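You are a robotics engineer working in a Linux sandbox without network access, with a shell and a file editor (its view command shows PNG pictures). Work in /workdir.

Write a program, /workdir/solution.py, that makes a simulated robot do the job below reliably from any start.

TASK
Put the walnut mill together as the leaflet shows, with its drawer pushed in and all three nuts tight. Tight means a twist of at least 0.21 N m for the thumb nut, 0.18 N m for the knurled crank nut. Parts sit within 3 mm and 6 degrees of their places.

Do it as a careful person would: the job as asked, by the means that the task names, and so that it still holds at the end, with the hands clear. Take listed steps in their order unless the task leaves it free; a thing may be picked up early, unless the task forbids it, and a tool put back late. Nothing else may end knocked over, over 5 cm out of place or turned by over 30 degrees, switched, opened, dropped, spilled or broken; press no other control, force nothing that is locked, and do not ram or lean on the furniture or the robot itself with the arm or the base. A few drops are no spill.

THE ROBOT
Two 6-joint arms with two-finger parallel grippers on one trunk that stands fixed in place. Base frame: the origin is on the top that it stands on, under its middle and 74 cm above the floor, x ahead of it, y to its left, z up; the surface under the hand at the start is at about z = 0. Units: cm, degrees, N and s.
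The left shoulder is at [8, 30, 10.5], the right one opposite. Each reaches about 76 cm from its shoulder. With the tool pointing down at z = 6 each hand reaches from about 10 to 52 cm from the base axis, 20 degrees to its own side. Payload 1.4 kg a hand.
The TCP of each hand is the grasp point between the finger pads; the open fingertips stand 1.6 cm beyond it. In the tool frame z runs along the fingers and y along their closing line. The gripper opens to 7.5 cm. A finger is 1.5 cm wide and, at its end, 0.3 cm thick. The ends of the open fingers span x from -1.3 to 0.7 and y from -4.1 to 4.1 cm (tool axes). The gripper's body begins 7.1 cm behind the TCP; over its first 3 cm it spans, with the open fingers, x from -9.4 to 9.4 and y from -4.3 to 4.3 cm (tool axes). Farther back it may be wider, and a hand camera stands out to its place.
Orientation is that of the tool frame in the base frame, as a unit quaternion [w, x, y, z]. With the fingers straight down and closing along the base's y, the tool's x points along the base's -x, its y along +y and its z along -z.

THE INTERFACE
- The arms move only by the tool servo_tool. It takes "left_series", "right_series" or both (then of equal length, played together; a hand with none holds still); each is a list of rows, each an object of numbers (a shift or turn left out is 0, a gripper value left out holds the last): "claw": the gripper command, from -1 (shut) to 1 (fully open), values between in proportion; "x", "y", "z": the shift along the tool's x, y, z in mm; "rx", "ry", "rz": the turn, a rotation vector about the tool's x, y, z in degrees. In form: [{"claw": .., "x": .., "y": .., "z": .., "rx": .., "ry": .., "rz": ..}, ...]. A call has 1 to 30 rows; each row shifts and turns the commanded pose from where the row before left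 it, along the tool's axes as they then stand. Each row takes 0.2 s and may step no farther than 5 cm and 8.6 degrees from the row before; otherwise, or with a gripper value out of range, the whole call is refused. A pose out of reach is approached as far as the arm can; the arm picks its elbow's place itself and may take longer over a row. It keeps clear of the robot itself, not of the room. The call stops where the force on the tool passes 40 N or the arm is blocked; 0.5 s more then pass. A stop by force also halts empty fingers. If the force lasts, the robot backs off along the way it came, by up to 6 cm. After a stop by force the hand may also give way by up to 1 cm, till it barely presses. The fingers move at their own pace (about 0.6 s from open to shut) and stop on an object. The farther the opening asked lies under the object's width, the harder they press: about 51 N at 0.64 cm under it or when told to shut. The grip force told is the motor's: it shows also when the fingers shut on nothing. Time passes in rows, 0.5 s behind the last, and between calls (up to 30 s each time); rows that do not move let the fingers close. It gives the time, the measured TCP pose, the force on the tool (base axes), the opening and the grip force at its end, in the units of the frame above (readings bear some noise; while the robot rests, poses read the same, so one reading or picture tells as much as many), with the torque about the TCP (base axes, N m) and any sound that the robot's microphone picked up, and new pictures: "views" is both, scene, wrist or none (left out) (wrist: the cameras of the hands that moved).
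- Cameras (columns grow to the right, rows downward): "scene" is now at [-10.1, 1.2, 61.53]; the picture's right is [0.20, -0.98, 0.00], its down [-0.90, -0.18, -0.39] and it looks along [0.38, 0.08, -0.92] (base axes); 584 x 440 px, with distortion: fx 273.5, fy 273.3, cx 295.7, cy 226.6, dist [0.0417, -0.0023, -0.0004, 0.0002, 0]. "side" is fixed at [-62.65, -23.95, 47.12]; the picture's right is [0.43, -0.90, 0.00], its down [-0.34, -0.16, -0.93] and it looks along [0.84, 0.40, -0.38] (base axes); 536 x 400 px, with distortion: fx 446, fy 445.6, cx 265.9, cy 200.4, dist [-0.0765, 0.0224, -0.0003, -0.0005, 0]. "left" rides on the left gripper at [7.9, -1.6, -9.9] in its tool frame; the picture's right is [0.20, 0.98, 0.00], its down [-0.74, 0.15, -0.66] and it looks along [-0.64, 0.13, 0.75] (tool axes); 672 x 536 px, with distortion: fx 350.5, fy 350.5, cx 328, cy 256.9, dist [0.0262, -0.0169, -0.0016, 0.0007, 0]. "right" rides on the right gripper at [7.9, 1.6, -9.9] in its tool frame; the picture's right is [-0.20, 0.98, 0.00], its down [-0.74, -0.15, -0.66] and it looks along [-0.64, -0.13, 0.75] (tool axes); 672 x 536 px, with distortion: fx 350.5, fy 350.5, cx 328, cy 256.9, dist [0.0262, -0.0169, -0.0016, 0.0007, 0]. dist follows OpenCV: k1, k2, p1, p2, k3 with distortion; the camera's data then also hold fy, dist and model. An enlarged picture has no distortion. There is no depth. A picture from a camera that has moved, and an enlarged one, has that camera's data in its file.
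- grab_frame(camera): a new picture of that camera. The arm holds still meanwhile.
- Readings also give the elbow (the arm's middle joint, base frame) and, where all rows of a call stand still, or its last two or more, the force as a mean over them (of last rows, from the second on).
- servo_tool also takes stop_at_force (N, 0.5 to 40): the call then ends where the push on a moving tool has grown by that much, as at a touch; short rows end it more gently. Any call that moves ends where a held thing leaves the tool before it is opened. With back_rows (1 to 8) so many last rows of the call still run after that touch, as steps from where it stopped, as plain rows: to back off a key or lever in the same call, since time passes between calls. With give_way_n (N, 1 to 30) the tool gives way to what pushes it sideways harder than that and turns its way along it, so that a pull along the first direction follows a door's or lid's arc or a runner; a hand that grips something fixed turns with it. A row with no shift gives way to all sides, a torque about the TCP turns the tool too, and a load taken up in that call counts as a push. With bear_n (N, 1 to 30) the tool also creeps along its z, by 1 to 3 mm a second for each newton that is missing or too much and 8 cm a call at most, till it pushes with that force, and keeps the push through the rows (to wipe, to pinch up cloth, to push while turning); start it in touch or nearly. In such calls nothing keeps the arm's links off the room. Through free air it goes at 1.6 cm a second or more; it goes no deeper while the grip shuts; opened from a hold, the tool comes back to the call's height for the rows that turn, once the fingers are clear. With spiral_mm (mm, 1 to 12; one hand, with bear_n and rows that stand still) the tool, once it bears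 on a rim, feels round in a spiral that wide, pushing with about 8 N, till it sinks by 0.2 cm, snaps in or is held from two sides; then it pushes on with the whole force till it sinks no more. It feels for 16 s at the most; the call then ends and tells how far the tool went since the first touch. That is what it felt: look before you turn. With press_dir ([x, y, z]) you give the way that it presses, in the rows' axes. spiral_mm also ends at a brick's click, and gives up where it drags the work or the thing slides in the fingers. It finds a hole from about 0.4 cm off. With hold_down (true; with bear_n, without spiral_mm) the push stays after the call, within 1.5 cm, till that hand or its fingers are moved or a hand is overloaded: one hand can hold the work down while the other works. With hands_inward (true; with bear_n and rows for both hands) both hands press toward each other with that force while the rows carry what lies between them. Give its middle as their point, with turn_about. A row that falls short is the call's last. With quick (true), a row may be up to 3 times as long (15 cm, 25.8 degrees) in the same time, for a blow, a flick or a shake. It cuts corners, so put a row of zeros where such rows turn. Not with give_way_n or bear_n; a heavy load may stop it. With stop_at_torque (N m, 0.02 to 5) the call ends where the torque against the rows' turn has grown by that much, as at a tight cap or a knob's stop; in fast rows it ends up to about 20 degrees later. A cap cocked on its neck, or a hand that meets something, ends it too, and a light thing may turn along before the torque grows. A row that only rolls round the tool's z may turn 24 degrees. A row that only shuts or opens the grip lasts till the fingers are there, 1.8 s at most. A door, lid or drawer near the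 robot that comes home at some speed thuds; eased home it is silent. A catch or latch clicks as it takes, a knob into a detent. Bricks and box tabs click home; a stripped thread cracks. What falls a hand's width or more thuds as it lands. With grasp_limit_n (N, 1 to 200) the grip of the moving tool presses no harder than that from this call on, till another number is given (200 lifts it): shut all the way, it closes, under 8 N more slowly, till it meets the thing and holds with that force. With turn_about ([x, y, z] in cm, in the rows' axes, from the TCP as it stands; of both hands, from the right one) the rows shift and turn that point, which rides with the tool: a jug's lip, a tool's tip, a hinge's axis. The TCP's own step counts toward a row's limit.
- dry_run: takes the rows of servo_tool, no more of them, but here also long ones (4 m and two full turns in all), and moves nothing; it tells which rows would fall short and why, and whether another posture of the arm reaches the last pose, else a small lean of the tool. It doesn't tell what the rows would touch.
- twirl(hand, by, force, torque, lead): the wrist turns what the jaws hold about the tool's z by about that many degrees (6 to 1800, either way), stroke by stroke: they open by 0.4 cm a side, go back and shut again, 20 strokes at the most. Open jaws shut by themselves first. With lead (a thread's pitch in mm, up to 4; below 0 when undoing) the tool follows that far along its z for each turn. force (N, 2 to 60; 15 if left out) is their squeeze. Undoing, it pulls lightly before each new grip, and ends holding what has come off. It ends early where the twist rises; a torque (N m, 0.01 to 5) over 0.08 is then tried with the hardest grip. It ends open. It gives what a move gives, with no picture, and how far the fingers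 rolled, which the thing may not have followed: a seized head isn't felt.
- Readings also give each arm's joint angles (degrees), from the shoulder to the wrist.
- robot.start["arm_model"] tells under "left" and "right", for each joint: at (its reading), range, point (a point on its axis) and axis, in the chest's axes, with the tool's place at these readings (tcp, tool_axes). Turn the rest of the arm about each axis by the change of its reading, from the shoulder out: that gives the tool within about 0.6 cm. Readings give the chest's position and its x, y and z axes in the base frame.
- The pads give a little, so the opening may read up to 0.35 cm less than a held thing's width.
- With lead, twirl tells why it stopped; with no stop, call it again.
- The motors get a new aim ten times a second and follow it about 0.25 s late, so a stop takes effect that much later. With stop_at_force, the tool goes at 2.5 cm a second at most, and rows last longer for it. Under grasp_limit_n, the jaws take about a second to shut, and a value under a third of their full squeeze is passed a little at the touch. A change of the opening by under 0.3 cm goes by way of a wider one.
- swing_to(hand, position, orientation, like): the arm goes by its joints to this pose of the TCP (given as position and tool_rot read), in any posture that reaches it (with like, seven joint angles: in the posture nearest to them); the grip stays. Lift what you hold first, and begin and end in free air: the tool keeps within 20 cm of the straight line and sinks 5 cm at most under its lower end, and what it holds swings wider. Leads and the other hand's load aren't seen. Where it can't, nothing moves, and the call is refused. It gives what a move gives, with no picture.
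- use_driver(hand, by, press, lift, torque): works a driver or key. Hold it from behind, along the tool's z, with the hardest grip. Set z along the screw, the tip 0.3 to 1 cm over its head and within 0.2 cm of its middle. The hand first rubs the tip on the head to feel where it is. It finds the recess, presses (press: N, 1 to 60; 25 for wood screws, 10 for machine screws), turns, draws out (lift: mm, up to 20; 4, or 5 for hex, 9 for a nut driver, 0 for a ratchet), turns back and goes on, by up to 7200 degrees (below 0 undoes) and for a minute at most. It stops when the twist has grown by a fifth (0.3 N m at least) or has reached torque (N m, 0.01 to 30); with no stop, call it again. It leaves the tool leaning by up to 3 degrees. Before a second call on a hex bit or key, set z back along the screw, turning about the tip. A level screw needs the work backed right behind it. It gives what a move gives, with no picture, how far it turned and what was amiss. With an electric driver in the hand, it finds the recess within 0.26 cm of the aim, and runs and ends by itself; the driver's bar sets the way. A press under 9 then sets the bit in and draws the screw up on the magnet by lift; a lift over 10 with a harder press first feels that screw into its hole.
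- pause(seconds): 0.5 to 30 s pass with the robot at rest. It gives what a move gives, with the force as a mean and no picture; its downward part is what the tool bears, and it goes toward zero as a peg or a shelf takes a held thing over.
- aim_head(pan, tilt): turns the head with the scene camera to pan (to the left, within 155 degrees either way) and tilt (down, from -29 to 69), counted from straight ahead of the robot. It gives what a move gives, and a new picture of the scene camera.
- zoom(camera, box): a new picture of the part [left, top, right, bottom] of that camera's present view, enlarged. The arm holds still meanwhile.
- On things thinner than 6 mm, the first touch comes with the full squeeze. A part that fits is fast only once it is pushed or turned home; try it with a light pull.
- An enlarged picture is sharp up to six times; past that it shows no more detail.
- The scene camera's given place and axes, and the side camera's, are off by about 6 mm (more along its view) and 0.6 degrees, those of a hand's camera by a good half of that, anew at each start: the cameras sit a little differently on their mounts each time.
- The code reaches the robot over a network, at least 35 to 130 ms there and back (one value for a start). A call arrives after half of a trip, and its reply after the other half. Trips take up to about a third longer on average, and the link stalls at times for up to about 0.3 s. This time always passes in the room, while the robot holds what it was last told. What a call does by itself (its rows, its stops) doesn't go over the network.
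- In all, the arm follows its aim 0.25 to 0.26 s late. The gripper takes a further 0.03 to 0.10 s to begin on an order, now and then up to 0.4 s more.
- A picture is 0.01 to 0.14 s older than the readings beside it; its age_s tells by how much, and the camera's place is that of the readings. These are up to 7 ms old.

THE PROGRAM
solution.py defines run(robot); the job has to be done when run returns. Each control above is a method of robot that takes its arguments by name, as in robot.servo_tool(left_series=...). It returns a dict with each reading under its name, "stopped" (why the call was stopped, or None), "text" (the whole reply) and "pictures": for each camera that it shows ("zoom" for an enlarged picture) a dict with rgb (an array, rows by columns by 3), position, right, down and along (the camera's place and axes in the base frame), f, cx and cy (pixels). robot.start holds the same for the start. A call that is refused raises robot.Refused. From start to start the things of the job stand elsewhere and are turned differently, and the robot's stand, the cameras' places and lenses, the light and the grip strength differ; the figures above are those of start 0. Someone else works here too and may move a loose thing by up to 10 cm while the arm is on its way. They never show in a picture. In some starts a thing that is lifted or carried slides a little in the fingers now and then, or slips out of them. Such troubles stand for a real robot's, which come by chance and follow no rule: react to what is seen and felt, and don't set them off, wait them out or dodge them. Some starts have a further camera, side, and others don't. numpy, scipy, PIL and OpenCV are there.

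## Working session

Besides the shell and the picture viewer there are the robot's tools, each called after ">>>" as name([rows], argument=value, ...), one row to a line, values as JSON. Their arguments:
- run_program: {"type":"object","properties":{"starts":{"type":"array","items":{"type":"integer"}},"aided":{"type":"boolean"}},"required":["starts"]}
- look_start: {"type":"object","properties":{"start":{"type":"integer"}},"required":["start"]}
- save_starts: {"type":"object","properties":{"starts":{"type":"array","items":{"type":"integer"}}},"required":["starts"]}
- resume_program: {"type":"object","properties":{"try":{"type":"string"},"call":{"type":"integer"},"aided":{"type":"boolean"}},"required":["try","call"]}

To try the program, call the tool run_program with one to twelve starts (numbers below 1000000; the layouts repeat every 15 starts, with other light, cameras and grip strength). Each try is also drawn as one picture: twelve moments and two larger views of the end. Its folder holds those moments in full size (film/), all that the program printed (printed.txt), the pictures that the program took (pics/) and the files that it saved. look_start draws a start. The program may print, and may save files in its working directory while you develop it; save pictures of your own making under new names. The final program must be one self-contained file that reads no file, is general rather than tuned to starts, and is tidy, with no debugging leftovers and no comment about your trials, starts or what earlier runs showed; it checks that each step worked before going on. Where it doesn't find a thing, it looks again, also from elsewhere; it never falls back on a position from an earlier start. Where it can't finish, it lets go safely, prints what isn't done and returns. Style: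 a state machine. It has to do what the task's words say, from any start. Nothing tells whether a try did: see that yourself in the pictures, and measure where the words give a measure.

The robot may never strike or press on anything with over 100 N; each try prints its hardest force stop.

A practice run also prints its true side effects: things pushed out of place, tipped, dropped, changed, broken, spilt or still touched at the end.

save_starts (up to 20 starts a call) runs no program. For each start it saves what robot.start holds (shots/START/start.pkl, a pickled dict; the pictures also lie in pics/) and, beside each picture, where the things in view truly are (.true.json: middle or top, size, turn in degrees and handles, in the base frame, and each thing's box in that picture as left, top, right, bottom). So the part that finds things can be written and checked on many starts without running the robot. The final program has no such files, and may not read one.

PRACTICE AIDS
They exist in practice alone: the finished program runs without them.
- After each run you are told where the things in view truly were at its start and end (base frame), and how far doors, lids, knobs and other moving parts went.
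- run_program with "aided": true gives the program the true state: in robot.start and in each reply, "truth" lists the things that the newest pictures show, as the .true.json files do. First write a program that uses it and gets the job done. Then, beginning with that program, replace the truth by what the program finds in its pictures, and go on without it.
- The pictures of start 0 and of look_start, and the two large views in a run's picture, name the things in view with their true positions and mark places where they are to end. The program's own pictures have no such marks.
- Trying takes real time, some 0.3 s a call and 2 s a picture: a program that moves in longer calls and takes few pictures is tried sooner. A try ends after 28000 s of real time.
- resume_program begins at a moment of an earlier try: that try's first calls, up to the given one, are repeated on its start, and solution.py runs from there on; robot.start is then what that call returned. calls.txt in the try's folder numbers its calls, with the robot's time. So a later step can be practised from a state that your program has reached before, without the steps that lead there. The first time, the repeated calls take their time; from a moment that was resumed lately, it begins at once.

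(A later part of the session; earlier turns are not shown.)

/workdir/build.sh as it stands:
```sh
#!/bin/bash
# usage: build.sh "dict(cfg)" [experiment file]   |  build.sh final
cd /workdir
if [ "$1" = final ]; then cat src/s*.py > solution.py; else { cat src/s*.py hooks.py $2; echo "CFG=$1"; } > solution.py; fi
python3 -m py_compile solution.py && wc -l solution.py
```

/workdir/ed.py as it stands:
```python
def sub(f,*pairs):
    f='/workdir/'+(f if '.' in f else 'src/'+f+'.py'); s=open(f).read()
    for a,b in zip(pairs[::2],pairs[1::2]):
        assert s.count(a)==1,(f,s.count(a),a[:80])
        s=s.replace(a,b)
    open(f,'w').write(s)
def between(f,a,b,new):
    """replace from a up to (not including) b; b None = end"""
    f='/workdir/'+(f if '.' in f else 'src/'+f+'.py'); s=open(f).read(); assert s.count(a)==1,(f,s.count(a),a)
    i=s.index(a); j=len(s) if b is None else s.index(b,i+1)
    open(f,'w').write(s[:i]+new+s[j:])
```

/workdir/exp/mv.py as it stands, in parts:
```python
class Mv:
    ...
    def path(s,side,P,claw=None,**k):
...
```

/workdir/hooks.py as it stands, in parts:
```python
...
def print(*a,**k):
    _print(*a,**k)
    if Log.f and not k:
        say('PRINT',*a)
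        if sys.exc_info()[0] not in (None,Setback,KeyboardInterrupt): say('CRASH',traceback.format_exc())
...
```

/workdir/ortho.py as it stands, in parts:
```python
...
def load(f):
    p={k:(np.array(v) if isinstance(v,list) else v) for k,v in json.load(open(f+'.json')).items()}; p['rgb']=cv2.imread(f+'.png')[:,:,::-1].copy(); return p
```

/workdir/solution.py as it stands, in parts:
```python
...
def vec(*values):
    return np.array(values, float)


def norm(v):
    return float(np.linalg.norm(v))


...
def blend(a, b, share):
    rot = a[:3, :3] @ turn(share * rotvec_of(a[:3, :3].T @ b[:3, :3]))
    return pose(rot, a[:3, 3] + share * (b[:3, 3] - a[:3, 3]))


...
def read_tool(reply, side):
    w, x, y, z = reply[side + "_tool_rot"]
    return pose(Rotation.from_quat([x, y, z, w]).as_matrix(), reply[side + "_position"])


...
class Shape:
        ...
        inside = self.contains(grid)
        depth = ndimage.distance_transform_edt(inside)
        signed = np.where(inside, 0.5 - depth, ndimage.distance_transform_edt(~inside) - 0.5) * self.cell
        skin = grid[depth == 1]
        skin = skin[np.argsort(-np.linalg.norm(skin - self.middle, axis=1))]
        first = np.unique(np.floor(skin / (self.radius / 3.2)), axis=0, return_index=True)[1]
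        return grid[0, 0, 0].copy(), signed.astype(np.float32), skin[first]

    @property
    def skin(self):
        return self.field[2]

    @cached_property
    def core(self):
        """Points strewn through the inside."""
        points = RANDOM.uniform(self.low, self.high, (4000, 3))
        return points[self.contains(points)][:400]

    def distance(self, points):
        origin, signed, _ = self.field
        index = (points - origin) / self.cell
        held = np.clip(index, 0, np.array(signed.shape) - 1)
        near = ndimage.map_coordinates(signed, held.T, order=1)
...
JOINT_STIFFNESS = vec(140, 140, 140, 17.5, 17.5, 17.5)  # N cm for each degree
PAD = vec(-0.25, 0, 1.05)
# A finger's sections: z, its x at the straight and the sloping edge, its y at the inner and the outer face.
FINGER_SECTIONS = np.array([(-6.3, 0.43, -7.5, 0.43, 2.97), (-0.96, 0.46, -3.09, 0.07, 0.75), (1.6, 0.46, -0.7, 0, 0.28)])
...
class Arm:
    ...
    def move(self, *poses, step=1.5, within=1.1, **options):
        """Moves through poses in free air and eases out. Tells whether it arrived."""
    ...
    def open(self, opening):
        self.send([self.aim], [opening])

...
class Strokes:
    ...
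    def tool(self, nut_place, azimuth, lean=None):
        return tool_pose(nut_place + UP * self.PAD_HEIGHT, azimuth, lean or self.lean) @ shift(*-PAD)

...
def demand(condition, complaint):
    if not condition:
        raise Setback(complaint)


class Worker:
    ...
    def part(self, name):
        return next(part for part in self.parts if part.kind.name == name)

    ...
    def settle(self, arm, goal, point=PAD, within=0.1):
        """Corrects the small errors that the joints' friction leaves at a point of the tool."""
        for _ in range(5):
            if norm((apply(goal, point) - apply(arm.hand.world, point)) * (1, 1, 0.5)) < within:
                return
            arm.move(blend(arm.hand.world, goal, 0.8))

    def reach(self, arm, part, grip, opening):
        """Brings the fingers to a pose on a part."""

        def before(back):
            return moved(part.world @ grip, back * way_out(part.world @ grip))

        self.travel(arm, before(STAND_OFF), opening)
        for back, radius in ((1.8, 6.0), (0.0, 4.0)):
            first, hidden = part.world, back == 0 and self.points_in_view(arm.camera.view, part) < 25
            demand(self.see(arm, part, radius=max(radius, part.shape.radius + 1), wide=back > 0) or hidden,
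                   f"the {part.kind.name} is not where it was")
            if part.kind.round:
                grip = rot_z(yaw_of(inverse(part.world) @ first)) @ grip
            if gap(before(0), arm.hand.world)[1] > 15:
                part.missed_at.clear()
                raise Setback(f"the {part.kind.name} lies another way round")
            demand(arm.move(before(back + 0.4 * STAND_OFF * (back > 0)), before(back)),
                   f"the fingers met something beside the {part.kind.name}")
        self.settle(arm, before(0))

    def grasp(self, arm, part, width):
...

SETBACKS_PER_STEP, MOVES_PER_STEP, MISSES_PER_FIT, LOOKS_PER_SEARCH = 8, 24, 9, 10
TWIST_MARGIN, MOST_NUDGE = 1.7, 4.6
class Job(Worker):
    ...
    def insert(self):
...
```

View /tmp/n.jpg

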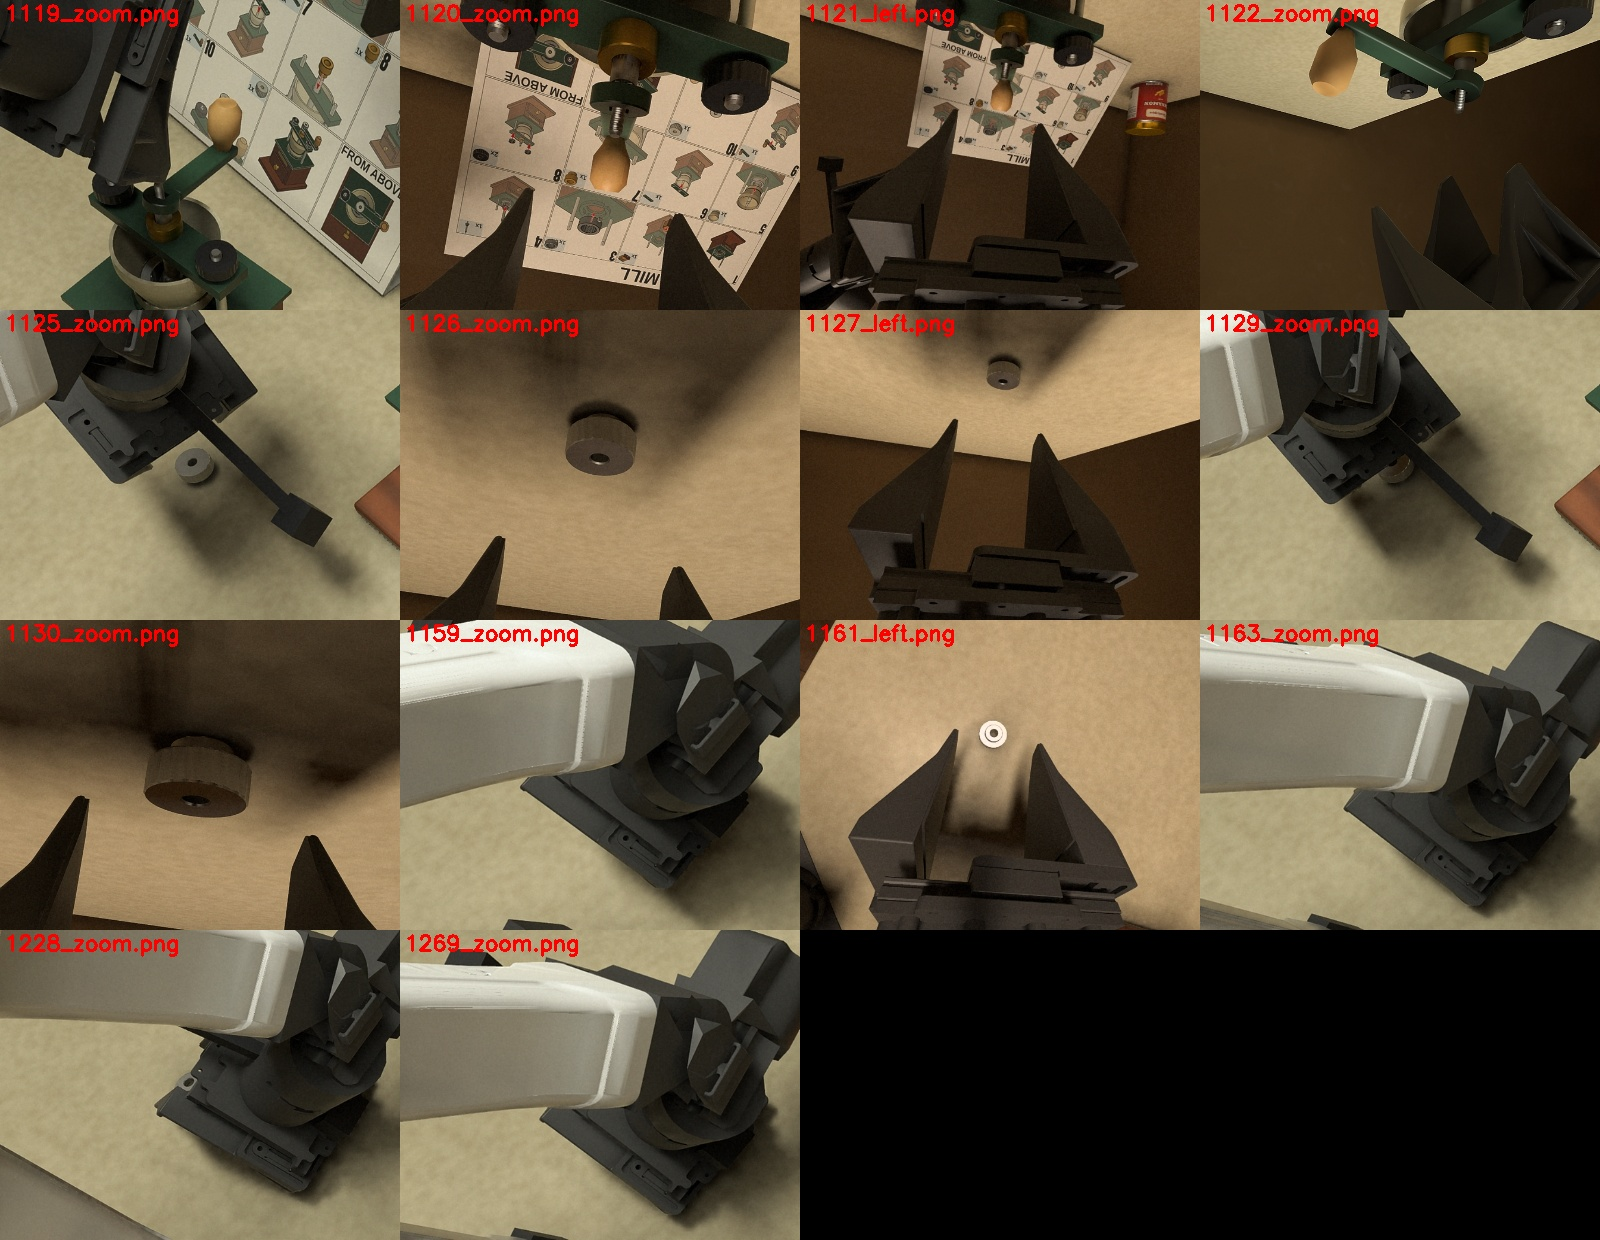

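```bash
cd /workdir && cat > /tmp/s.py <<'EOF'
import pickle,sys,glob,numpy as np,collections
sys.path.insert(0,'/workdir')
from solution import *
np.set_printoptions(precision=2,suppress=True,linewidth=200)
R=[]
for d in sorted(glob.glob('runs/03[5678]_*')):
    try: L={k:(n,kw,r) for k,n,kw,r in pickle.load(open(d+'/log.pkl','rb'))}
    except Exception: continue
    tr=[l.split() for l in open(d+'/trace.txt')]
    who={int(l[0]):l[1] for l in tr if len(l)>1 and l[0].isdigit() and '<' in l[1]}
    for k in sorted(who):
        if who[k]=='move<settle' and who.get(k-1)!='move<settle' and k in L and k-1 in L:
            side='left' if 'left_series' in L[k][1] else 'right'
            j=k-1
            while side+'_position' not in L[j][2]: j-=1
            t0=read_tool(L[j][2],side); cmd=np.zeros(3); n=k; W=[]; F=[]; bad=''
            while who.get(n)=='move<settle' and n in L and L[n][0]=='servo_tool':
                cmd+=sum(t0[:3,:3]@[r['x'],r['y'],r['z']] for r in L[n][1][side+'_series'])/10
                W.append(norm(cmd-(read_tool(L[n][2],side)-t0)[:3,3])); F.append(norm(L[n][2][side+'_ft_force']))
                if L[n][2]['stopped'] or 'short' in L[n][2]['text']: bad+=str(L[n][2]['stopped'])[:60]
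                n+=1
            nxt=next((who[m] for m in range(n,n+8) if m in who),'')
            if W: R.append((max(W),max(F),d[5:],k,np.array(W),np.array(F),bad,nxt))
W=np.array([r[0] for r in R]); print(len(R),np.percentile(W,[50,90,99,99.8]),np.percentile([r[1] for r in R],[50,90,99,99.8]))
for r in sorted(R,key=lambda r:-r[0])[:12]: print(r[2:])
print()
for r in sorted(R,key=lambda r:-r[1])[:12]: print(r[2:])
print([r[2:] for r in R if r[6]])
EOF
python3 /tmp/s.py
```

```text
580 [0.16 0.46 0.92 1.06] [ 4.06  9.35 13.55 14.42]
('038_start115', 105, array([0.26, 0.51, 0.73, 0.95, 1.11]), array([ 3.24, 12.14,  9.07,  7.62, 11.88]), '', 'shut<grasp')
('036_start77', 550, array([0.24, 0.46, 0.68, 0.87, 1.07]), array([4.34, 3.35, 5.3 , 6.41, 6.35]), '', 'shut<grasp')
('036_start75', 946, array([0.39, 0.7 , 0.94, 1.01, 0.99]), array([3.64, 4.55, 3.19, 3.25, 2.18]), '', 'shut<grasp')
('037_start95', 370, array([0.23, 0.44, 0.65, 0.84, 0.98]), array([3.03, 7.88, 4.78, 1.88, 1.77]), '', 'press<pass_gate')
('036_start66', 395, array([0.13, 0.56, 0.95, 0.95]), array([5.6 , 3.45, 2.27, 2.66]), '', 'shut<grasp')
('038_start103', 334, array([0.2 , 0.4 , 0.58, 0.78, 0.94]), array([2.38, 3.85, 4.35, 4.32, 2.72]), '', 'shut<grasp')
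('038_start103', 982, array([0.18, 0.37, 0.54, 0.74, 0.92]), array([5.2 , 5.02, 6.38, 5.58, 8.1 ]), '', 'shut<grasp')
('037_start99', 229, array([0.23, 0.38, 0.36, 0.68, 0.89]), array([4.38, 1.45, 2.06, 4.45, 1.17]), '', 'shut<grasp')
('038_start104', 858, array([0.07, 0.36, 0.62, 0.7 , 0.86]), array([1.79, 1.92, 1.55, 4.9 , 2.02]), '', 'shut<grasp')
('037_start95', 387, array([0.33, 0.63, 0.82, 0.79, 0.82]), array([3.72, 6.46, 4.51, 3.45, 3.97]), '', 'press<pass_gate')
('038_start104', 715, array([0.49, 0.77, 0.81]), array([2.14, 4.52, 0.67]), '', 'shut<regrip')
('037_start90', 483, array([0.23, 0.45, 0.54, 0.68, 0.81]), array([2.27, 0.62, 7.13, 7.05, 1.62]), '', 'shut<grasp')

('038_start96', 341, array([0.21]), array([17.89]), '', 'press<pass_gate')
('036_start66', 481, array([0.12, 0.11, 0.31, 0.03, 0.09]), array([10.57,  5.45,  3.15, 13.64, 14.44]), '', 'press<pass_gate')
('038_start103', 943, array([0.19, 0.39, 0.49, 0.53, 0.65]), array([ 6.97, 14.27,  2.09, 13.11,  3.18]), '', 'press<pass_gate')
('038_start97', 756, array([0.21, 0.4 , 0.36, 0.26, 0.11]), array([14.26,  7.09,  7.45, 12.76,  3.48]), '', 'press<pass_gate')
('037_start92', 413, array([0.12, 0.25, 0.33, 0.42, 0.53]), array([ 9.24,  8.27, 14.12, 12.78, 12.36]), '', 'shut<grasp')
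('036_start66', 469, array([0.07, 0.14, 0.32, 0.35, 0.32]), array([ 3.25,  2.57, 12.59, 13.54, 14.  ]), '', 'press<pass_gate')
('038_start102', 347, array([0.19, 0.34, 0.51, 0.59]), array([ 7.78, 11.28, 13.43, 13.33]), '', 'shut<grasp')
('038_start102', 370, array([0.08]), array([12.93]), '', 'press<pass_gate')
('037_start94', 242, array([0.23, 0.32, 0.44, 0.6 , 0.73]), array([ 7.93,  0.73,  6.26, 12.56,  3.84]), '', 'press<pass_gate')
('038_start115', 806, array([0.25, 0.33, 0.43, 0.53, 0.61]), array([ 1.26,  1.68, 12.45,  4.97,  3.98]), '', 'shut<grasp')
('038_start96', 351, array([0.18, 0.15, 0.21]), array([12.2 ,  8.05,  1.41]), '', 'press<pass_gate')
('036_start69', 614, array([0.24, 0.2 , 0.28, 0.43, 0.63]), array([ 4.17,  6.12, 12.19,  4.47,  1.22]), '', 'press<pass_gate')
[]
```

```bash
cd /workdir && cat > /tmp/e.py <<'EOF'
from ed import *
sub('s40_arm',
"PAD = vec(-0.25, 0, 1.05)\n","MOST_FRICTION = 25.0  # N, as it shows in the force reading\nPAD = vec(-0.25, 0, 1.05)\n",
'''    @property
    def twist(self):
''','''    @property
    def pressing(self):
        return norm(self.reply[self.side + "_ft_force"]) > MOST_FRICTION

    @property
    def twist(self):
''')
sub('s70_skills',
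'''leaves at a point of the tool."""''','''leaves at a point of the tool. Tells whether the hand was free."""''',
'''                return
            arm.move(blend(arm.hand.world, goal, 0.8))
''','''                break
            if arm.pressing or not arm.move(blend(arm.hand.world, goal, 0.8)):
                return False
        return True
''',
"        self.settle(arm, before(0))\n",
'''        demand(self.settle(arm, before(0)), f"the hand met something beside the {part.kind.name}")\n''')
sub('s80_job',"LOOKS_PER_SEARCH = 8, 24, 9, 10","LOOKS_PER_SEARCH = 12, 24, 9, 10")
EOF
PYTHONPATH=. python3 /tmp/e.py && ./build.sh final && python3 /tmp/chk.py && diff bak/final_q.py solution.py; grep -n "self.setbacks" solution.py; cp -r src bak/src_r; cp solution.py bak/final_r.py
cat > /tmp/s.py <<'EOF'
import pickle,glob,numpy as np
R=[]
for d in sorted(glob.glob('runs/03[3-8]_*')):
    try: L={k:(n,kw,r) for k,n,kw,r in pickle.load(open(d+'/log.pkl','rb'))}
    except Exception: continue
    who={int(l[0]):l[1] for l in map(str.split,open(d+'/trace.txt')) if len(l)>1 and l[0].isdigit() and '<' in l[1]}
    for k in who:
        if who[k]=='move<settle' and k in L and L[k][0]=='servo_tool':
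            side='left' if 'left_series' in L[k][1] else 'right'; j=k-1
            while j in L and side+'_series' not in L[j][1]: j-=1
            if j in L: R.append((round(float(np.linalg.norm(L[j][2][side+'_ft_force'])),1),d[5:],k,who.get(j)))
print(len(R),sorted(R)[-8:])
EOF
python3 /tmp/s.py
```

```text
2868 solution.py
unused [('run', 2866)]
local outline 304 {'eye'}
long []
['        try:', '    def open(self, opening):', '    try:', '        try:', '        try:']
930a931
> MOST_FRICTION = 25.0  # N, as it shows in the force reading
1080a1082,1085
>     def pressing(self):
>         return norm(self.reply[self.side + "_ft_force"]) > MOST_FRICTION
> 
>     @property
2232c2237
<         """Corrects the small errors that the joints' friction leaves at a point of the tool."""
---
>         """Corrects the small errors that the joints' friction leaves at a point of the tool. Tells whether the hand was free."""
2235,2236c2240,2243
<                 return
<             arm.move(blend(arm.hand.world, goal, 0.8))
---
>                 break
>             if arm.pressing or not arm.move(blend(arm.hand.world, goal, 0.8)):
>                 return False
>         return True
2256c2263
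<         self.settle(arm, before(0))
---
>         demand(self.settle(arm, before(0)), f"the hand met something beside the {part.kind.name}")
2338c2345
< SETBACKS_PER_STEP, MOVES_PER_STEP, MISSES_PER_FIT, LOOKS_PER_SEARCH = 8, 24, 9, 10
---
> SETBACKS_PER_STEP, MOVES_PER_STEP, MISSES_PER_FIT, LOOKS_PER_SEARCH = 12, 24, 9, 10
2357:        self.done = self.setbacks = self.moves = self.looks = 0
2382:            self.setbacks += 1
2387:            return self.recover if self.setbacks <= SETBACKS_PER_STEP + 3 else self.give_up
2499:        enough = min(0.5 * self.setbacks - 0.7, LANE_ROOM / 2)
2809:        self.setbacks = self.moves = 0
2822:        return self.survey if self.setbacks <= SETBACKS_PER_STEP else self.withdraw
1493 [(13.1, '038_start103', 947, 'move<settle'), (13.4, '038_start102', 350, 'move<settle'), (13.5, '036_start66', 473, 'move<settle'), (13.6, '036_start66', 485, 'move<settle'), (14.1, '037_start92', 416, 'move<settle'), (14.3, '038_start103', 945, 'move<settle'), (14.3, '038_start97', 757, 'move<settle'), (14.8, '036_start66', 462, 'move<pass_gate')]
```

```bash
cd /workdir && cmp solution.py bak/final_r.py && echo same; ls runs | tail -2
```

```text
same
040_start154
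040_start164
```

>>> run_program(starts=[165,168,170,171,172,173,174,175,177,178], aided=false)

```text
start 165: the program ran to its end; ended at 1616 s after 1055 calls; force stops 0; side effects: none; picture: runs/041_start165/film.png
truly, at the start (base frame, cm): walnut mill base middle [28.7, 10.0, 9.4], turned -131.0 degrees; nut drawer middle [49.1, 19.0, 2.3], turned -114.0 degrees; burr ring middle [41.8, 46.5, 1.0], turned 126.0 degrees; burr spindle middle [-7.0, -9.9, 1.2], turned 51.0 degrees; mill hopper middle [45.5, 36.1, 2.7], turned -45.0 degrees; bridge bar middle [15.1, -19.8, 0.5], turned -7.0 degrees; brass bushing middle [41.6, 0.4, 1.1], turned -69.0 degrees; mill crank middle [5.5, -5.6, 2.2], turned -136.0 degrees; thumb nut middle [16.4, 20.4, 0.7], turned 61.0 degrees; thumb nut middle [33.5, -5.9, 0.7], turned -134.0 degrees; knurled crank nut middle [30.6, 34.2, 0.7], turned 67.0 degrees; bag of walnuts middle [17.0, -42.4, 9.5], turned -147.0 degrees; spindle block middle [26.5, -9.5, 1.5], turned -135.0 degrees; leaflet middle [59.3, -2.9, 13.3], turned -138.0 degrees; cinnamon tin middle [82.7, 23.3, 6.4], turned -124.0 degrees
truly, at the end (base frame, cm): walnut mill base middle [28.7, 9.9, 9.4], turned -131.0 degrees; nut drawer middle [28.9, 9.8, 3.9], turned -131.0 degrees; burr ring middle [30.6, 8.3, 10.8], turned 49.0 degrees; burr spindle middle [30.7, 8.3, 14.1], turned -156.0 degrees; mill hopper middle [30.8, 8.3, 13.3], turned -131.0 degrees; bridge bar middle [30.6, 8.4, 16.5], turned 49.0 degrees; brass bushing middle [30.7, 8.4, 17.1], turned -56.0 degrees; mill crank middle [32.5, 4.6, 21.4], turned -64.0 degrees; thumb nut middle [27.1, 4.3, 17.7], turned 46.0 degrees; thumb nut middle [34.1, 12.3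, 17.7], turned 164.0 degrees; knurled crank nut middle [30.7, 8.4, 20.7], turned -22.0 degrees; bag of walnuts middle [17.0, -42.4, 9.5], turned -147.0 degrees
fetch: the thumb nut is not where it was
set_down: the spindle did not stay where it was put
The thumb nut took a twist of 0.43 N m.
The thumb nut took a twist of 0.39 N m.
The crank nut took a twist of 0.36 N m.
The mill is put together.

start 168: the program ran to its end; ended at 1607 s after 1042 calls; force stops 0; side effects: none; picture: runs/041_start168/film.png
truly, at the start (base frame, cm): walnut mill base middle [34.8, 4.0, 9.4], turned 128.0 degrees; nut drawer middle [52.6, 46.2, 2.3], turned -70.0 degrees; burr ring middle [44.8, 30.8, 1.0], turned 67.0 degrees; burr spindle middle [22.1, 20.7, 1.2], turned 120.0 degrees; mill hopper middle [66.4, 17.9, 2.7], turned -32.0 degrees; bridge bar middle [12.7, -13.4, 0.5], turned -14.0 degrees; brass bushing middle [65.0, 40.0, 1.1], turned 149.0 degrees; mill crank middle [-6.1, -9.6, 2.2], turned -27.0 degrees; thumb nut middle [28.9, -25.7, 0.7], turned -150.0 degrees; thumb nut middle [13.9, 9.9, 0.7], turned 34.0 degrees; knurled crank nut middle [44.4, 17.9, 0.7], turned -1.0 degrees; spindle block middle [26.5, -9.5, 1.5], turned -135.0 degrees; bag of walnuts middle [17.0, -42.4, 9.5], turned -147.0 degrees; leaflet middle [53.8, -10.3, 13.3], turned -131.0 degrees; cinnamon tin middle [82.7, 23.3, 6.4], turned -124.0 degrees
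truly, at the end (base frame, cm): walnut mill base middle [34.8, 3.9, 9.4], turned 127.0 degrees; nut drawer middle [34.6, 3.7, 3.9], turned 127.0 degrees; burr ring middle [32.8, 2.4, 10.8], turned -53.0 degrees; burr spindle middle [32.8, 2.2, 14.1], turned -2.0 degrees; mill hopper middle [32.9, 2.4, 13.3], turned -114.0 degrees; bridge bar middle [32.8, 2.3, 16.5], turned -52.0 degrees; brass bushing middle [32.8, 2.2, 17.1], turned 53.0 degrees; mill crank middle [33.0, -2.0, 21.3], turned -87.0 degrees; thumb nut middle [36.0, -1.9, 17.7], turned -125.0 degrees; thumb nut middle [29.6, 6.6, 17.7], turned -96.0 degrees; knurled crank nut middle [32.9, 2.1, 20.7], turned -177.0 degrees; bag of walnuts middle [17.0, -42.4, 9.5], turned -147.0 degrees
insert: the left arm was stopped on its way
The thumb nut took a twist of 0.36 N m.
The thumb nut took a twist of 0.47 N m.
The crank nut took a twist of 0.53 N m.
The mill is put together.

start 170: the program ran to its end; ended at 1471 s after 963 calls; force stops 0; side effects: none; picture: runs/041_start170/film.png
truly, at the start (base frame, cm): walnut mill base middle [28.8, 19.3, 9.4], turned 171.0 degrees; nut drawer middle [52.6, 27.6, 2.3], turned -141.0 degrees; burr ring middle [64.4, 22.4, 1.0], turned -54.0 degrees; burr spindle middle [15.7, -4.9, 1.2], turned -156.0 degrees; mill hopper middle [61.3, 40.6, 2.7], turned 67.0 degrees; bridge bar middle [9.1, -18.1, 0.5], turned -71.0 degrees; brass bushing middle [30.1, 41.4, 1.1], turned -103.0 degrees; mill crank middle [44.6, 2.7, 2.2], turned 13.0 degrees; thumb nut middle [25.5, -16.9, 0.7], turned -95.0 degrees; thumb nut middle [34.2, 0.0, 0.7], turned -52.0 degrees; knurled crank nut middle [49.9, 17.5, 0.7], turned 127.0 degrees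; bag of walnuts middle [20.5, -38.9, 9.5], turned -147.0 degrees; spindle block middle [30.1, -6.0, 1.5], turned -135.0 degrees; leaflet middle [56.8, -9.3, 13.3], turned -132.0 degrees
truly, at the end (base frame, cm): walnut mill base middle [28.8, 19.3, 9.4], turned 172.0 degrees; nut drawer middle [28.8, 19.0, 3.9], turned 172.0 degrees; burr ring middle [28.4, 16.8, 10.8], turned -9.0 degrees; burr spindle middle [28.5, 16.7, 14.1], turned 159.0 degrees; mill hopper middle [28.4, 16.8, 13.3], turned -2.0 degrees; bridge bar middle [28.5, 16.8, 16.5], turned 172.0 degrees; brass bushing middle [28.5, 16.7, 17.1], turned -113.0 degrees; mill crank middle [27.4, 12.6, 21.3], turned -106.0 degrees; thumb nut middle [23.2, 17.6, 17.7], turned -103.0 degrees; thumb nut middle [33.6, 16.0, 17.7], turned -161.0 degrees; knurled crank nut middle [28.5, 16.6, 20.7], turned 74.0 degrees; bag of walnuts middle [20.5, -38.9, 9.5], turned -147.0 degrees; spindle block middle [30.1, -6.0, 1.5], turned -135.0 degrees; leaflet middle [56.8, -9.3, 13.3], turned -132.0 degrees
The thumb nut took a twist of 0.41 N m.
The thumb nut took a twist of 0.37 N m.
The crank nut took a twist of 0.32 N m.
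The mill is put together.

start 171: the program ran to its end; ended at 1656 s after 1003 calls; force stops 0; side effects: none; picture: runs/041_start171/film.png
truly, at the start (base frame, cm): walnut mill base middle [31.3, 20.0, 9.4], turned -98.0 degrees; nut drawer middle [41.4, 41.1, 2.3], turned -65.0 degrees; burr ring middle [67.6, 32.4, 1.0], turned 18.0 degrees; burr spindle middle [30.0, -12.0, 1.2], turned 74.0 degrees; mill hopper middle [72.9, 18.8, 2.7], turned -107.0 degrees; bridge bar middle [22.3, -11.8, 0.5], turned 124.0 degrees; brass bushing middle [49.8, 52.5, 1.1], turned 42.0 degrees; mill crank middle [32.0, -28.8, 2.2], turned 46.0 degrees; thumb nut middle [45.8, 9.4, 0.7], turned 124.0 degrees; thumb nut middle [15.9, 8.6, 0.7], turned 63.0 degrees; knurled crank nut middle [34.3, -0.4, 0.7], turned 93.0 degrees; bag of walnuts middle [20.5, -38.9, 9.5], turned -147.0 degrees; spindle block middle [30.1, -6.0, 1.5], turned -135.0 degrees; leaflet middle [57.4, -9.5, 13.3], turned -135.0 degrees
truly, at the end (base frame, cm): walnut mill base middle [31.3, 20.0, 9.4], turned -98.0 degrees; nut drawer middle [31.6, 20.1, 3.9], turned -98.0 degrees; burr ring middle [33.8, 19.7, 10.8], turned -98.0 degrees; burr spindle middle [33.9, 19.7, 14.1], turned 109.0 degrees; mill hopper middle [33.9, 19.8, 13.3], turned -121.0 degrees; bridge bar middle [33.9, 19.7, 16.5], turned 82.0 degrees; brass bushing middle [33.9, 19.7, 17.1], turned -24.0 degrees; mill crank middle [35.6, 15.8, 21.3], turned -67.0 degrees; thumb nut middle [34.5, 25.0, 17.7], turned -9.0 degrees; thumb nut middle [33.1, 14.5, 17.7], turned 127.0 degrees; knurled crank nut middle [34.0, 19.6, 20.7], turned -23.0 degrees; bag of walnuts middle [20.5, -38.9, 9.5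], turned -147.0 degrees; spindle block middle [30.1, -6.0, 1.5], turned -135.0 degrees; leaflet middle [57.4, -9.5, 13.3], turned -135.0 degrees
fetch: the burr ring is not in the hand
fetch: the burr ring is not in the hand
The thumb nut took a twist of 0.38 N m.
The thumb nut took a twist of 0.47 N m.
The crank nut took a twist of 0.31 N m.
The mill is put together.

start 172: the program ran to its end; ended at 1516 s after 987 calls; force stops 0; side effects: none; picture: runs/041_start172/film.png
truly, at the start (base frame, cm): walnut mill base middle [41.8, 8.0, 9.4], turned 150.0 degrees; nut drawer middle [43.7, 35.6, 2.3], turned -153.0 degrees; burr ring middle [26.3, 25.6, 1.0], turned 71.0 degrees; burr spindle middle [24.8, 14.9, 1.2], turned 127.0 degrees; mill hopper middle [64.3, 29.5, 2.7], turned 124.0 degrees; bridge bar middle [36.6, -27.3, 0.5], turned 169.0 degrees; brass bushing middle [37.0, 25.5, 1.1], turned -28.0 degrees; mill crank middle [13.8, -5.0, 2.2], turned 54.0 degrees; thumb nut middle [16.3, 5.8, 0.7], turned 120.0 degrees; thumb nut middle [6.6, -14.4, 0.7], turned 100.0 degrees; knurled crank nut middle [17.2, 22.9, 0.7], turned -54.0 degrees; bag of walnuts middle [20.5, -38.9, 9.5], turned -147.0 degrees; spindle block middle [30.1, -6.0, 1.5], turned -135.0 degrees; leaflet middle [60.4, -5.5, 13.3], turned -138.0 degrees; tea tin middle [2.5, -59.8, 5.8], turned -124.0 degrees
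truly, at the end (base frame, cm): walnut mill base middle [41.8, 8.0, 9.4], turned 150.0 degrees; nut drawer middle [41.8, 7.8, 3.9], turned 150.0 degrees; burr ring middle [40.6, 5.8, 10.8], turned -30.0 degrees; burr spindle middle [40.6, 5.8, 14.1], turned 0.0 degrees; mill hopper middle [40.7, 5.8, 13.3], turned 48.0 degrees; bridge bar middle [40.6, 5.9, 16.5], turned -31.0 degrees; brass bushing middle [40.6, 5.7, 17.1], turned -74.0 degrees; mill crank middle [40.9, 1.5, 21.3], turned -86.0 degrees; thumb nut middle [36.0, 8.5, 17.7], turned 76.0 degrees; thumb nut middle [45.2, 3.2, 17.7], turned 136.0 degrees; knurled crank nut middle [40.6, 5.7, 20.7], turned -176.0 degrees; bag of walnuts middle [20.5, -38.9, 9.5], turned -147.0 degrees; spindle block middle [30.1, -6.0, 1.5], turned -135.0 degrees; leaflet middle [60.4, -5.5, 13.3], turned -138.0 degrees; tea tin middle [2.5, -59.8, 5.8], turned -124.0 degrees
The thumb nut took a twist of 0.36 N m.
The thumb nut took a twist of 0.48 N m.
The crank nut took a twist of 0.39 N m.
The mill is put together.

start 173: the program ran to its end; ended at 1933 s after 1235 calls; force stops 0; side effects: none; picture: runs/041_start173/film.png
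truly, at the start (base frame, cm): walnut mill base middle [16.1, 13.7, 9.4], turned -86.0 degrees; nut drawer middle [24.2, 34.9, 2.3], turned 132.0 degrees; burr ring middle [6.6, 53.3, 1.0], turned 113.0 degrees; burr spindle middle [43.7, 22.1, 1.2], turned 36.0 degrees; mill hopper middle [46.1, 55.3, 2.7], turned 89.0 degrees; bridge bar middle [38.8, -7.3, 0.5], turned -95.0 degrees; brass bushing middle [40.5, 40.2, 1.1], turned -121.0 degrees; mill crank middle [13.5, -8.4, 2.2], turned 102.0 degrees; thumb nut middle [31.6, 23.3, 0.7], turned 91.0 degrees; thumb nut middle [47.2, 11.8, 0.7], turned -80.0 degrees; knurled crank nut middle [53.5, -2.7, 0.7], turned 84.0 degrees; bag of walnuts middle [57.0, -23.0, 9.5], turned -102.0 degrees; leaflet middle [62.2, 21.7, 13.3], turned -91.0 degrees; spindle block middle [40.5, 7.0, 1.5], turned -90.0 degrees; tea tin middle [59.0, -50.5, 5.8], turned -79.0 degrees; walnut baklava middle [36.4, -58.1, 1.7], turned -60.0 degrees
truly, at the end (base frame, cm): walnut mill base middle [16.1, 13.7, 9.4], turned -87.0 degrees; nut drawer middle [16.3, 13.7, 3.9], turned -87.0 degrees; burr ring middle [18.6, 13.8, 10.8], turned -86.0 degrees; burr spindle middle [18.6, 13.9, 14.1], turned 91.0 degrees; mill hopper middle [18.6, 13.8, 13.3], turned 37.0 degrees; bridge bar middle [18.6, 13.9, 16.5], turned -87.0 degrees; brass bushing middle [18.6, 13.9, 17.1], turned 129.0 degrees; mill crank middle [22.8, 14.4, 21.3], turned 6.0 degrees; thumb nut middle [18.2, 19.1, 17.7], turned 11.0 degrees; thumb nut middle [18.9, 8.5, 17.7], turned -81.0 degrees; knurled crank nut middle [18.7, 14.0, 20.7], turned 51.0 degrees; bag of walnuts middle [57.0, -23.0, 9.5], turned -102.0 degrees; walnut baklava middle [36.4, -58.1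, 1.7], turned -60.0 degrees; pistachio baklava middle [29.6, -58.1, 1.7], turned -60.0 degrees; tea tin middle [59.0, -50.5, 5.8], turned -79.0 degrees; chocolate baklava middle [43.2, -58.1, 1.7], turned -60.0 degrees
fetch: the burr ring lies another way round
The thumb nut took a twist of 0.46 N m.
The thumb nut took a twist of 0.47 N m.
insert: the crank does not sit right
The crank nut took a twist of 0.43 N m.
The mill is put together.

start 174: the program ran to its end; ended at 1795 s after 1141 calls; force stops 0; side effects: none; picture: runs/041_start174/film.png
truly, at the start (base frame, cm): walnut mill base middle [30.5, 10.0, 9.4], turned 50.0 degrees; nut drawer middle [51.9, 21.6, 2.3], turned 123.0 degrees; burr ring middle [57.9, 37.0, 1.0], turned 133.0 degrees; burr spindle middle [15.5, 17.6, 1.2], turned 142.0 degrees; mill hopper middle [66.4, 27.6, 2.7], turned -37.0 degrees; bridge bar middle [20.8, -22.4, 0.5], turned -101.0 degrees; brass bushing middle [47.1, 34.8, 1.1], turned -161.0 degrees; mill crank middle [8.5, -7.1, 2.2], turned -81.0 degrees; thumb nut middle [9.4, 2.7, 0.7], turned -143.0 degrees; thumb nut middle [-2.8, -10.4, 0.7], turned 122.0 degrees; knurled crank nut middle [18.8, 2.3, 0.7], turned 33.0 degrees; bag of walnuts middle [17.0, -42.4, 9.5], turned -147.0 degrees; spindle block middle [26.5, -9.5, 1.5], turned -135.0 degrees; leaflet middle [55.3, -7.4, 13.3], turned -128.0 degrees; cinnamon tin middle [82.7, 23.3, 6.4], turned -124.0 degrees
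truly, at the end (base frame, cm): walnut mill base middle [30.5, 10.0, 9.4], turned 50.0 degrees; nut drawer middle [30.3, 10.1, 3.9], turned 50.0 degrees; burr ring middle [28.6, 11.6, 10.8], turned 50.0 degrees; burr spindle middle [28.6, 11.6, 14.1], turned 62.0 degrees; mill hopper middle [28.6, 11.5, 13.3], turned -49.0 degrees; bridge bar middle [28.5, 11.6, 16.5], turned 50.0 degrees; brass bushing middle [28.6, 11.6, 17.1], turned 155.0 degrees; mill crank middle [32.5, 10.0, 21.4], turned -23.0 degrees; thumb nut middle [32.0, 15.7, 17.7], turned -125.0 degrees; thumb nut middle [25.2, 7.6, 17.7], turned 59.0 degrees; knurled crank nut middle [28.7, 11.6, 20.7], turned -68.0 degrees; bag of walnuts middle [17.0, -42.4, 9.5], turned -147.0 degrees; spindle block middle [26.5, -9.5, 1.5], turned -135.0 degrees
insert: the burr ring does not go on
fetch: the bridge is not where it was
The thumb nut took a twist of 0.36 N m.
The thumb nut took a twist of 0.44 N m.
The crank nut took a twist of 0.38 N m.
The mill is put together.

start 175: the program ran to its end; ended at 1570 s after 1009 calls; force stops 0; side effects: none; picture: runs/041_start175/film.png
truly, at the start (base frame, cm): walnut mill base middle [34.4, 25.3, 9.4], turned 61.0 degrees; nut drawer middle [57.4, 43.8, 2.3], turned -177.0 degrees; burr ring middle [40.2, 41.9, 1.0], turned 55.0 degrees; burr spindle middle [35.5, 3.5, 1.2], turned -121.0 degrees; mill hopper middle [48.7, 11.9, 2.7], turned 115.0 degrees; bridge bar middle [4.4, -14.1, 0.5], turned 37.0 degrees; brass bushing middle [49.8, 29.9, 1.1], turned -111.0 degrees; mill crank middle [16.7, -3.4, 2.2], turned 23.0 degrees; thumb nut middle [18.4, -13.6, 0.7], turned 20.0 degrees; thumb nut middle [40.5, 4.2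, 0.7], turned -9.0 degrees; knurled crank nut middle [33.4, -22.4, 0.7], turned 52.0 degrees; bag of walnuts middle [20.5, -38.9, 9.5], turned -147.0 degrees; spindle block middle [30.1, -6.0, 1.5], turned -135.0 degrees; leaflet middle [59.9, -5.3, 13.3], turned -132.0 degrees; tea tin middle [2.5, -59.8, 5.8], turned -124.0 degrees
truly, at the end (base frame, cm): walnut mill base middle [34.4, 25.3, 9.4], turned 61.0 degrees; nut drawer middle [34.2, 25.5, 3.9], turned 62.0 degrees; burr ring middle [32.2, 26.5, 10.8], turned 61.0 degrees; burr spindle middle [32.3, 26.6, 14.1], turned 75.0 degrees; mill hopper middle [32.3, 26.4, 13.3], turned 138.0 degrees; bridge bar middle [32.2, 26.6, 16.5], turned -119.0 degrees; brass bushing middle [32.3, 26.6, 17.1], turned -14.0 degrees; mill crank middle [36.5, 25.8, 21.3], turned -11.0 degrees; thumb nut middle [34.7, 31.2, 17.7], turned 33.0 degrees; thumb nut middle [29.6, 21.9, 17.7], turned -64.0 degrees; knurled crank nut middle [32.4, 26.6, 20.7], turned -11.0 degrees; bag of walnuts middle [20.5, -38.9, 9.5], turned -147.0 degrees; spindle block middle [30.1, -6.0, 1.5], turned -135.0 degrees; leaflet middle [59.9, -5.3, 13.3], turned -132.0 degrees
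The thumb nut took a twist of 0.38 N m.
The thumb nut took a twist of 0.41 N m.
The crank nut took a twist of 0.33 N m.
The mill is put together.

start 177: the program ran to its end; ended at 1608 s after 998 calls; force stops 0; side effects: none; picture: runs/041_start177/film.png
truly, at the start (base frame, cm): walnut mill base middle [26.8, 12.1, 9.4], turned -139.0 degrees; nut drawer middle [36.6, 28.3, 2.3], turned 141.0 degrees; burr ring middle [55.4, 45.2, 1.0], turned 3.0 degrees; burr spindle middle [9.3, -10.2, 1.2], turned 112.0 degrees; mill hopper middle [51.6, 18.2, 2.7], turned -98.0 degrees; bridge bar middle [29.9, -15.6, 0.5], turned 46.0 degrees; brass bushing middle [53.5, 33.6, 1.1], turned 80.0 degrees; mill crank middle [14.9, -15.1, 2.2], turned 75.0 degrees; thumb nut middle [44.5, 4.4, 0.7], turned -44.0 degrees; thumb nut middle [15.9, 0.9, 0.7], turned -62.0 degrees; knurled crank nut middle [41.9, -1.1, 0.7], turned -2.0 degrees; bag of walnuts middle [17.0, -42.4, 9.5], turned -147.0 degrees; spindle block middle [26.5, -9.5, 1.5], turned -135.0 degrees; leaflet middle [52.8, -13.8, 13.3], turned -133.0 degrees; cinnamon tin middle [82.7, 23.3, 6.4], turned -124.0 degrees
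truly, at the end (base frame, cm): walnut mill base middle [26.8, 12.1, 9.4], turned -139.0 degrees; nut drawer middle [26.8, 11.9, 3.9], turned -139.0 degrees; burr ring middle [28.4, 10.2, 10.8], turned -139.0 degrees; burr spindle middle [28.4, 10.2, 14.1], turned 6.0 degrees; mill hopper middle [28.4, 10.2, 13.3], turned -101.0 degrees; bridge bar middle [28.4, 10.3, 16.5], turned 41.0 degrees; brass bushing middle [28.4, 10.2, 17.1], turned 75.0 degrees; mill crank middle [29.1, 6.2, 21.4], turned -81.0 degrees; thumb nut middle [32.4, 13.7, 17.7], turned -66.0 degrees; thumb nut middle [24.4, 6.8, 17.7], turned -96.0 degrees; knurled crank nut middle [28.4, 10.2, 20.7], turned 6.0 degrees; bag of walnuts middle [17.0, -42.4, 9.5], turned -147.0 degrees; spindle block middle [26.5, -9.5, 1.5], turned -135.0 degrees; leaflet middle [52.8, -13.8, 13.3], turned -133.0 degrees
The thumb nut took a twist of 0.40 N m.
The thumb nut took a twist of 0.41 N m.
The crank nut took a twist of 0.55 N m.
The mill is put together.

start 178: the program ran to its end; ended at 1862 s after 1191 calls; force stops 0; side effects: none; picture: runs/041_start178/film.png
truly, at the start (base frame, cm): walnut mill base middle [40.2, -2.6, 9.4], turned 2.0 degrees; nut drawer middle [22.6, -3.9, 2.3], turned 106.0 degrees; burr ring middle [20.0, 9.3, 1.0], turned -95.0 degrees; burr spindle middle [26.9, 12.9, 1.2], turned -13.0 degrees; mill hopper middle [4.5, 11.6, 2.7], turned 100.0 degrees; bridge bar middle [65.1, -8.3, 0.5], turned 51.0 degrees; brass bushing middle [31.2, -17.4, 1.1], turned 4.0 degrees; mill crank middle [54.4, -4.7, 2.2], turned 105.0 degrees; thumb nut middle [62.3, 7.3, 0.7], turned -66.0 degrees; thumb nut middle [49.0, 18.0, 0.7], turned -39.0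 degrees; knurled crank nut middle [38.0, 10.9, 0.7], turned 42.0 degrees; leaflet middle [34.3, 35.4, 13.3], turned 0.0 degrees; spindle block middle [53.0, 10.5, 1.5], turned 0.0 degrees; cinnamon tin middle [-10.0, 27.0, 6.4], turned 11.0 degrees
truly, at the end (base frame, cm): walnut mill base middle [40.2, -2.6, 9.4], turned 2.0 degrees; nut drawer middle [40.1, -2.4, 3.9], turned 2.0 degrees; burr ring middle [40.1, -0.1, 10.8], turned -179.0 degrees; burr spindle middle [40.1, 0.0, 14.1], turned -20.0 degrees; mill hopper middle [40.2, 0.0, 13.3], turned 30.0 degrees; bridge bar middle [40.1, -0.1, 16.5], turned 3.0 degrees; brass bushing middle [40.1, 0.0, 17.1], turned 17.0 degrees; mill crank middle [41.4, 3.9, 21.3], turned 71.0 degrees; thumb nut middle [34.8, -0.3, 17.7], turned -115.0 degrees; thumb nut middle [45.4, 0.1, 17.7], turned -89.0 degrees; knurled crank nut middle [40.1, 0.0, 20.7], turned 21.0 degrees; leaflet middle [34.5, 35.4, 13.3], turned 0.0 degrees; spindle block middle [53.0, 10.5, 1.5], turned 0.0 degrees
The thumb nut took a twist of 0.51 N m.
The thumb nut took a twist of 0.42 N m.
screw: the crank is not where it was
The crank nut took a twist of 0.33 N m.
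The mill is put together.
```

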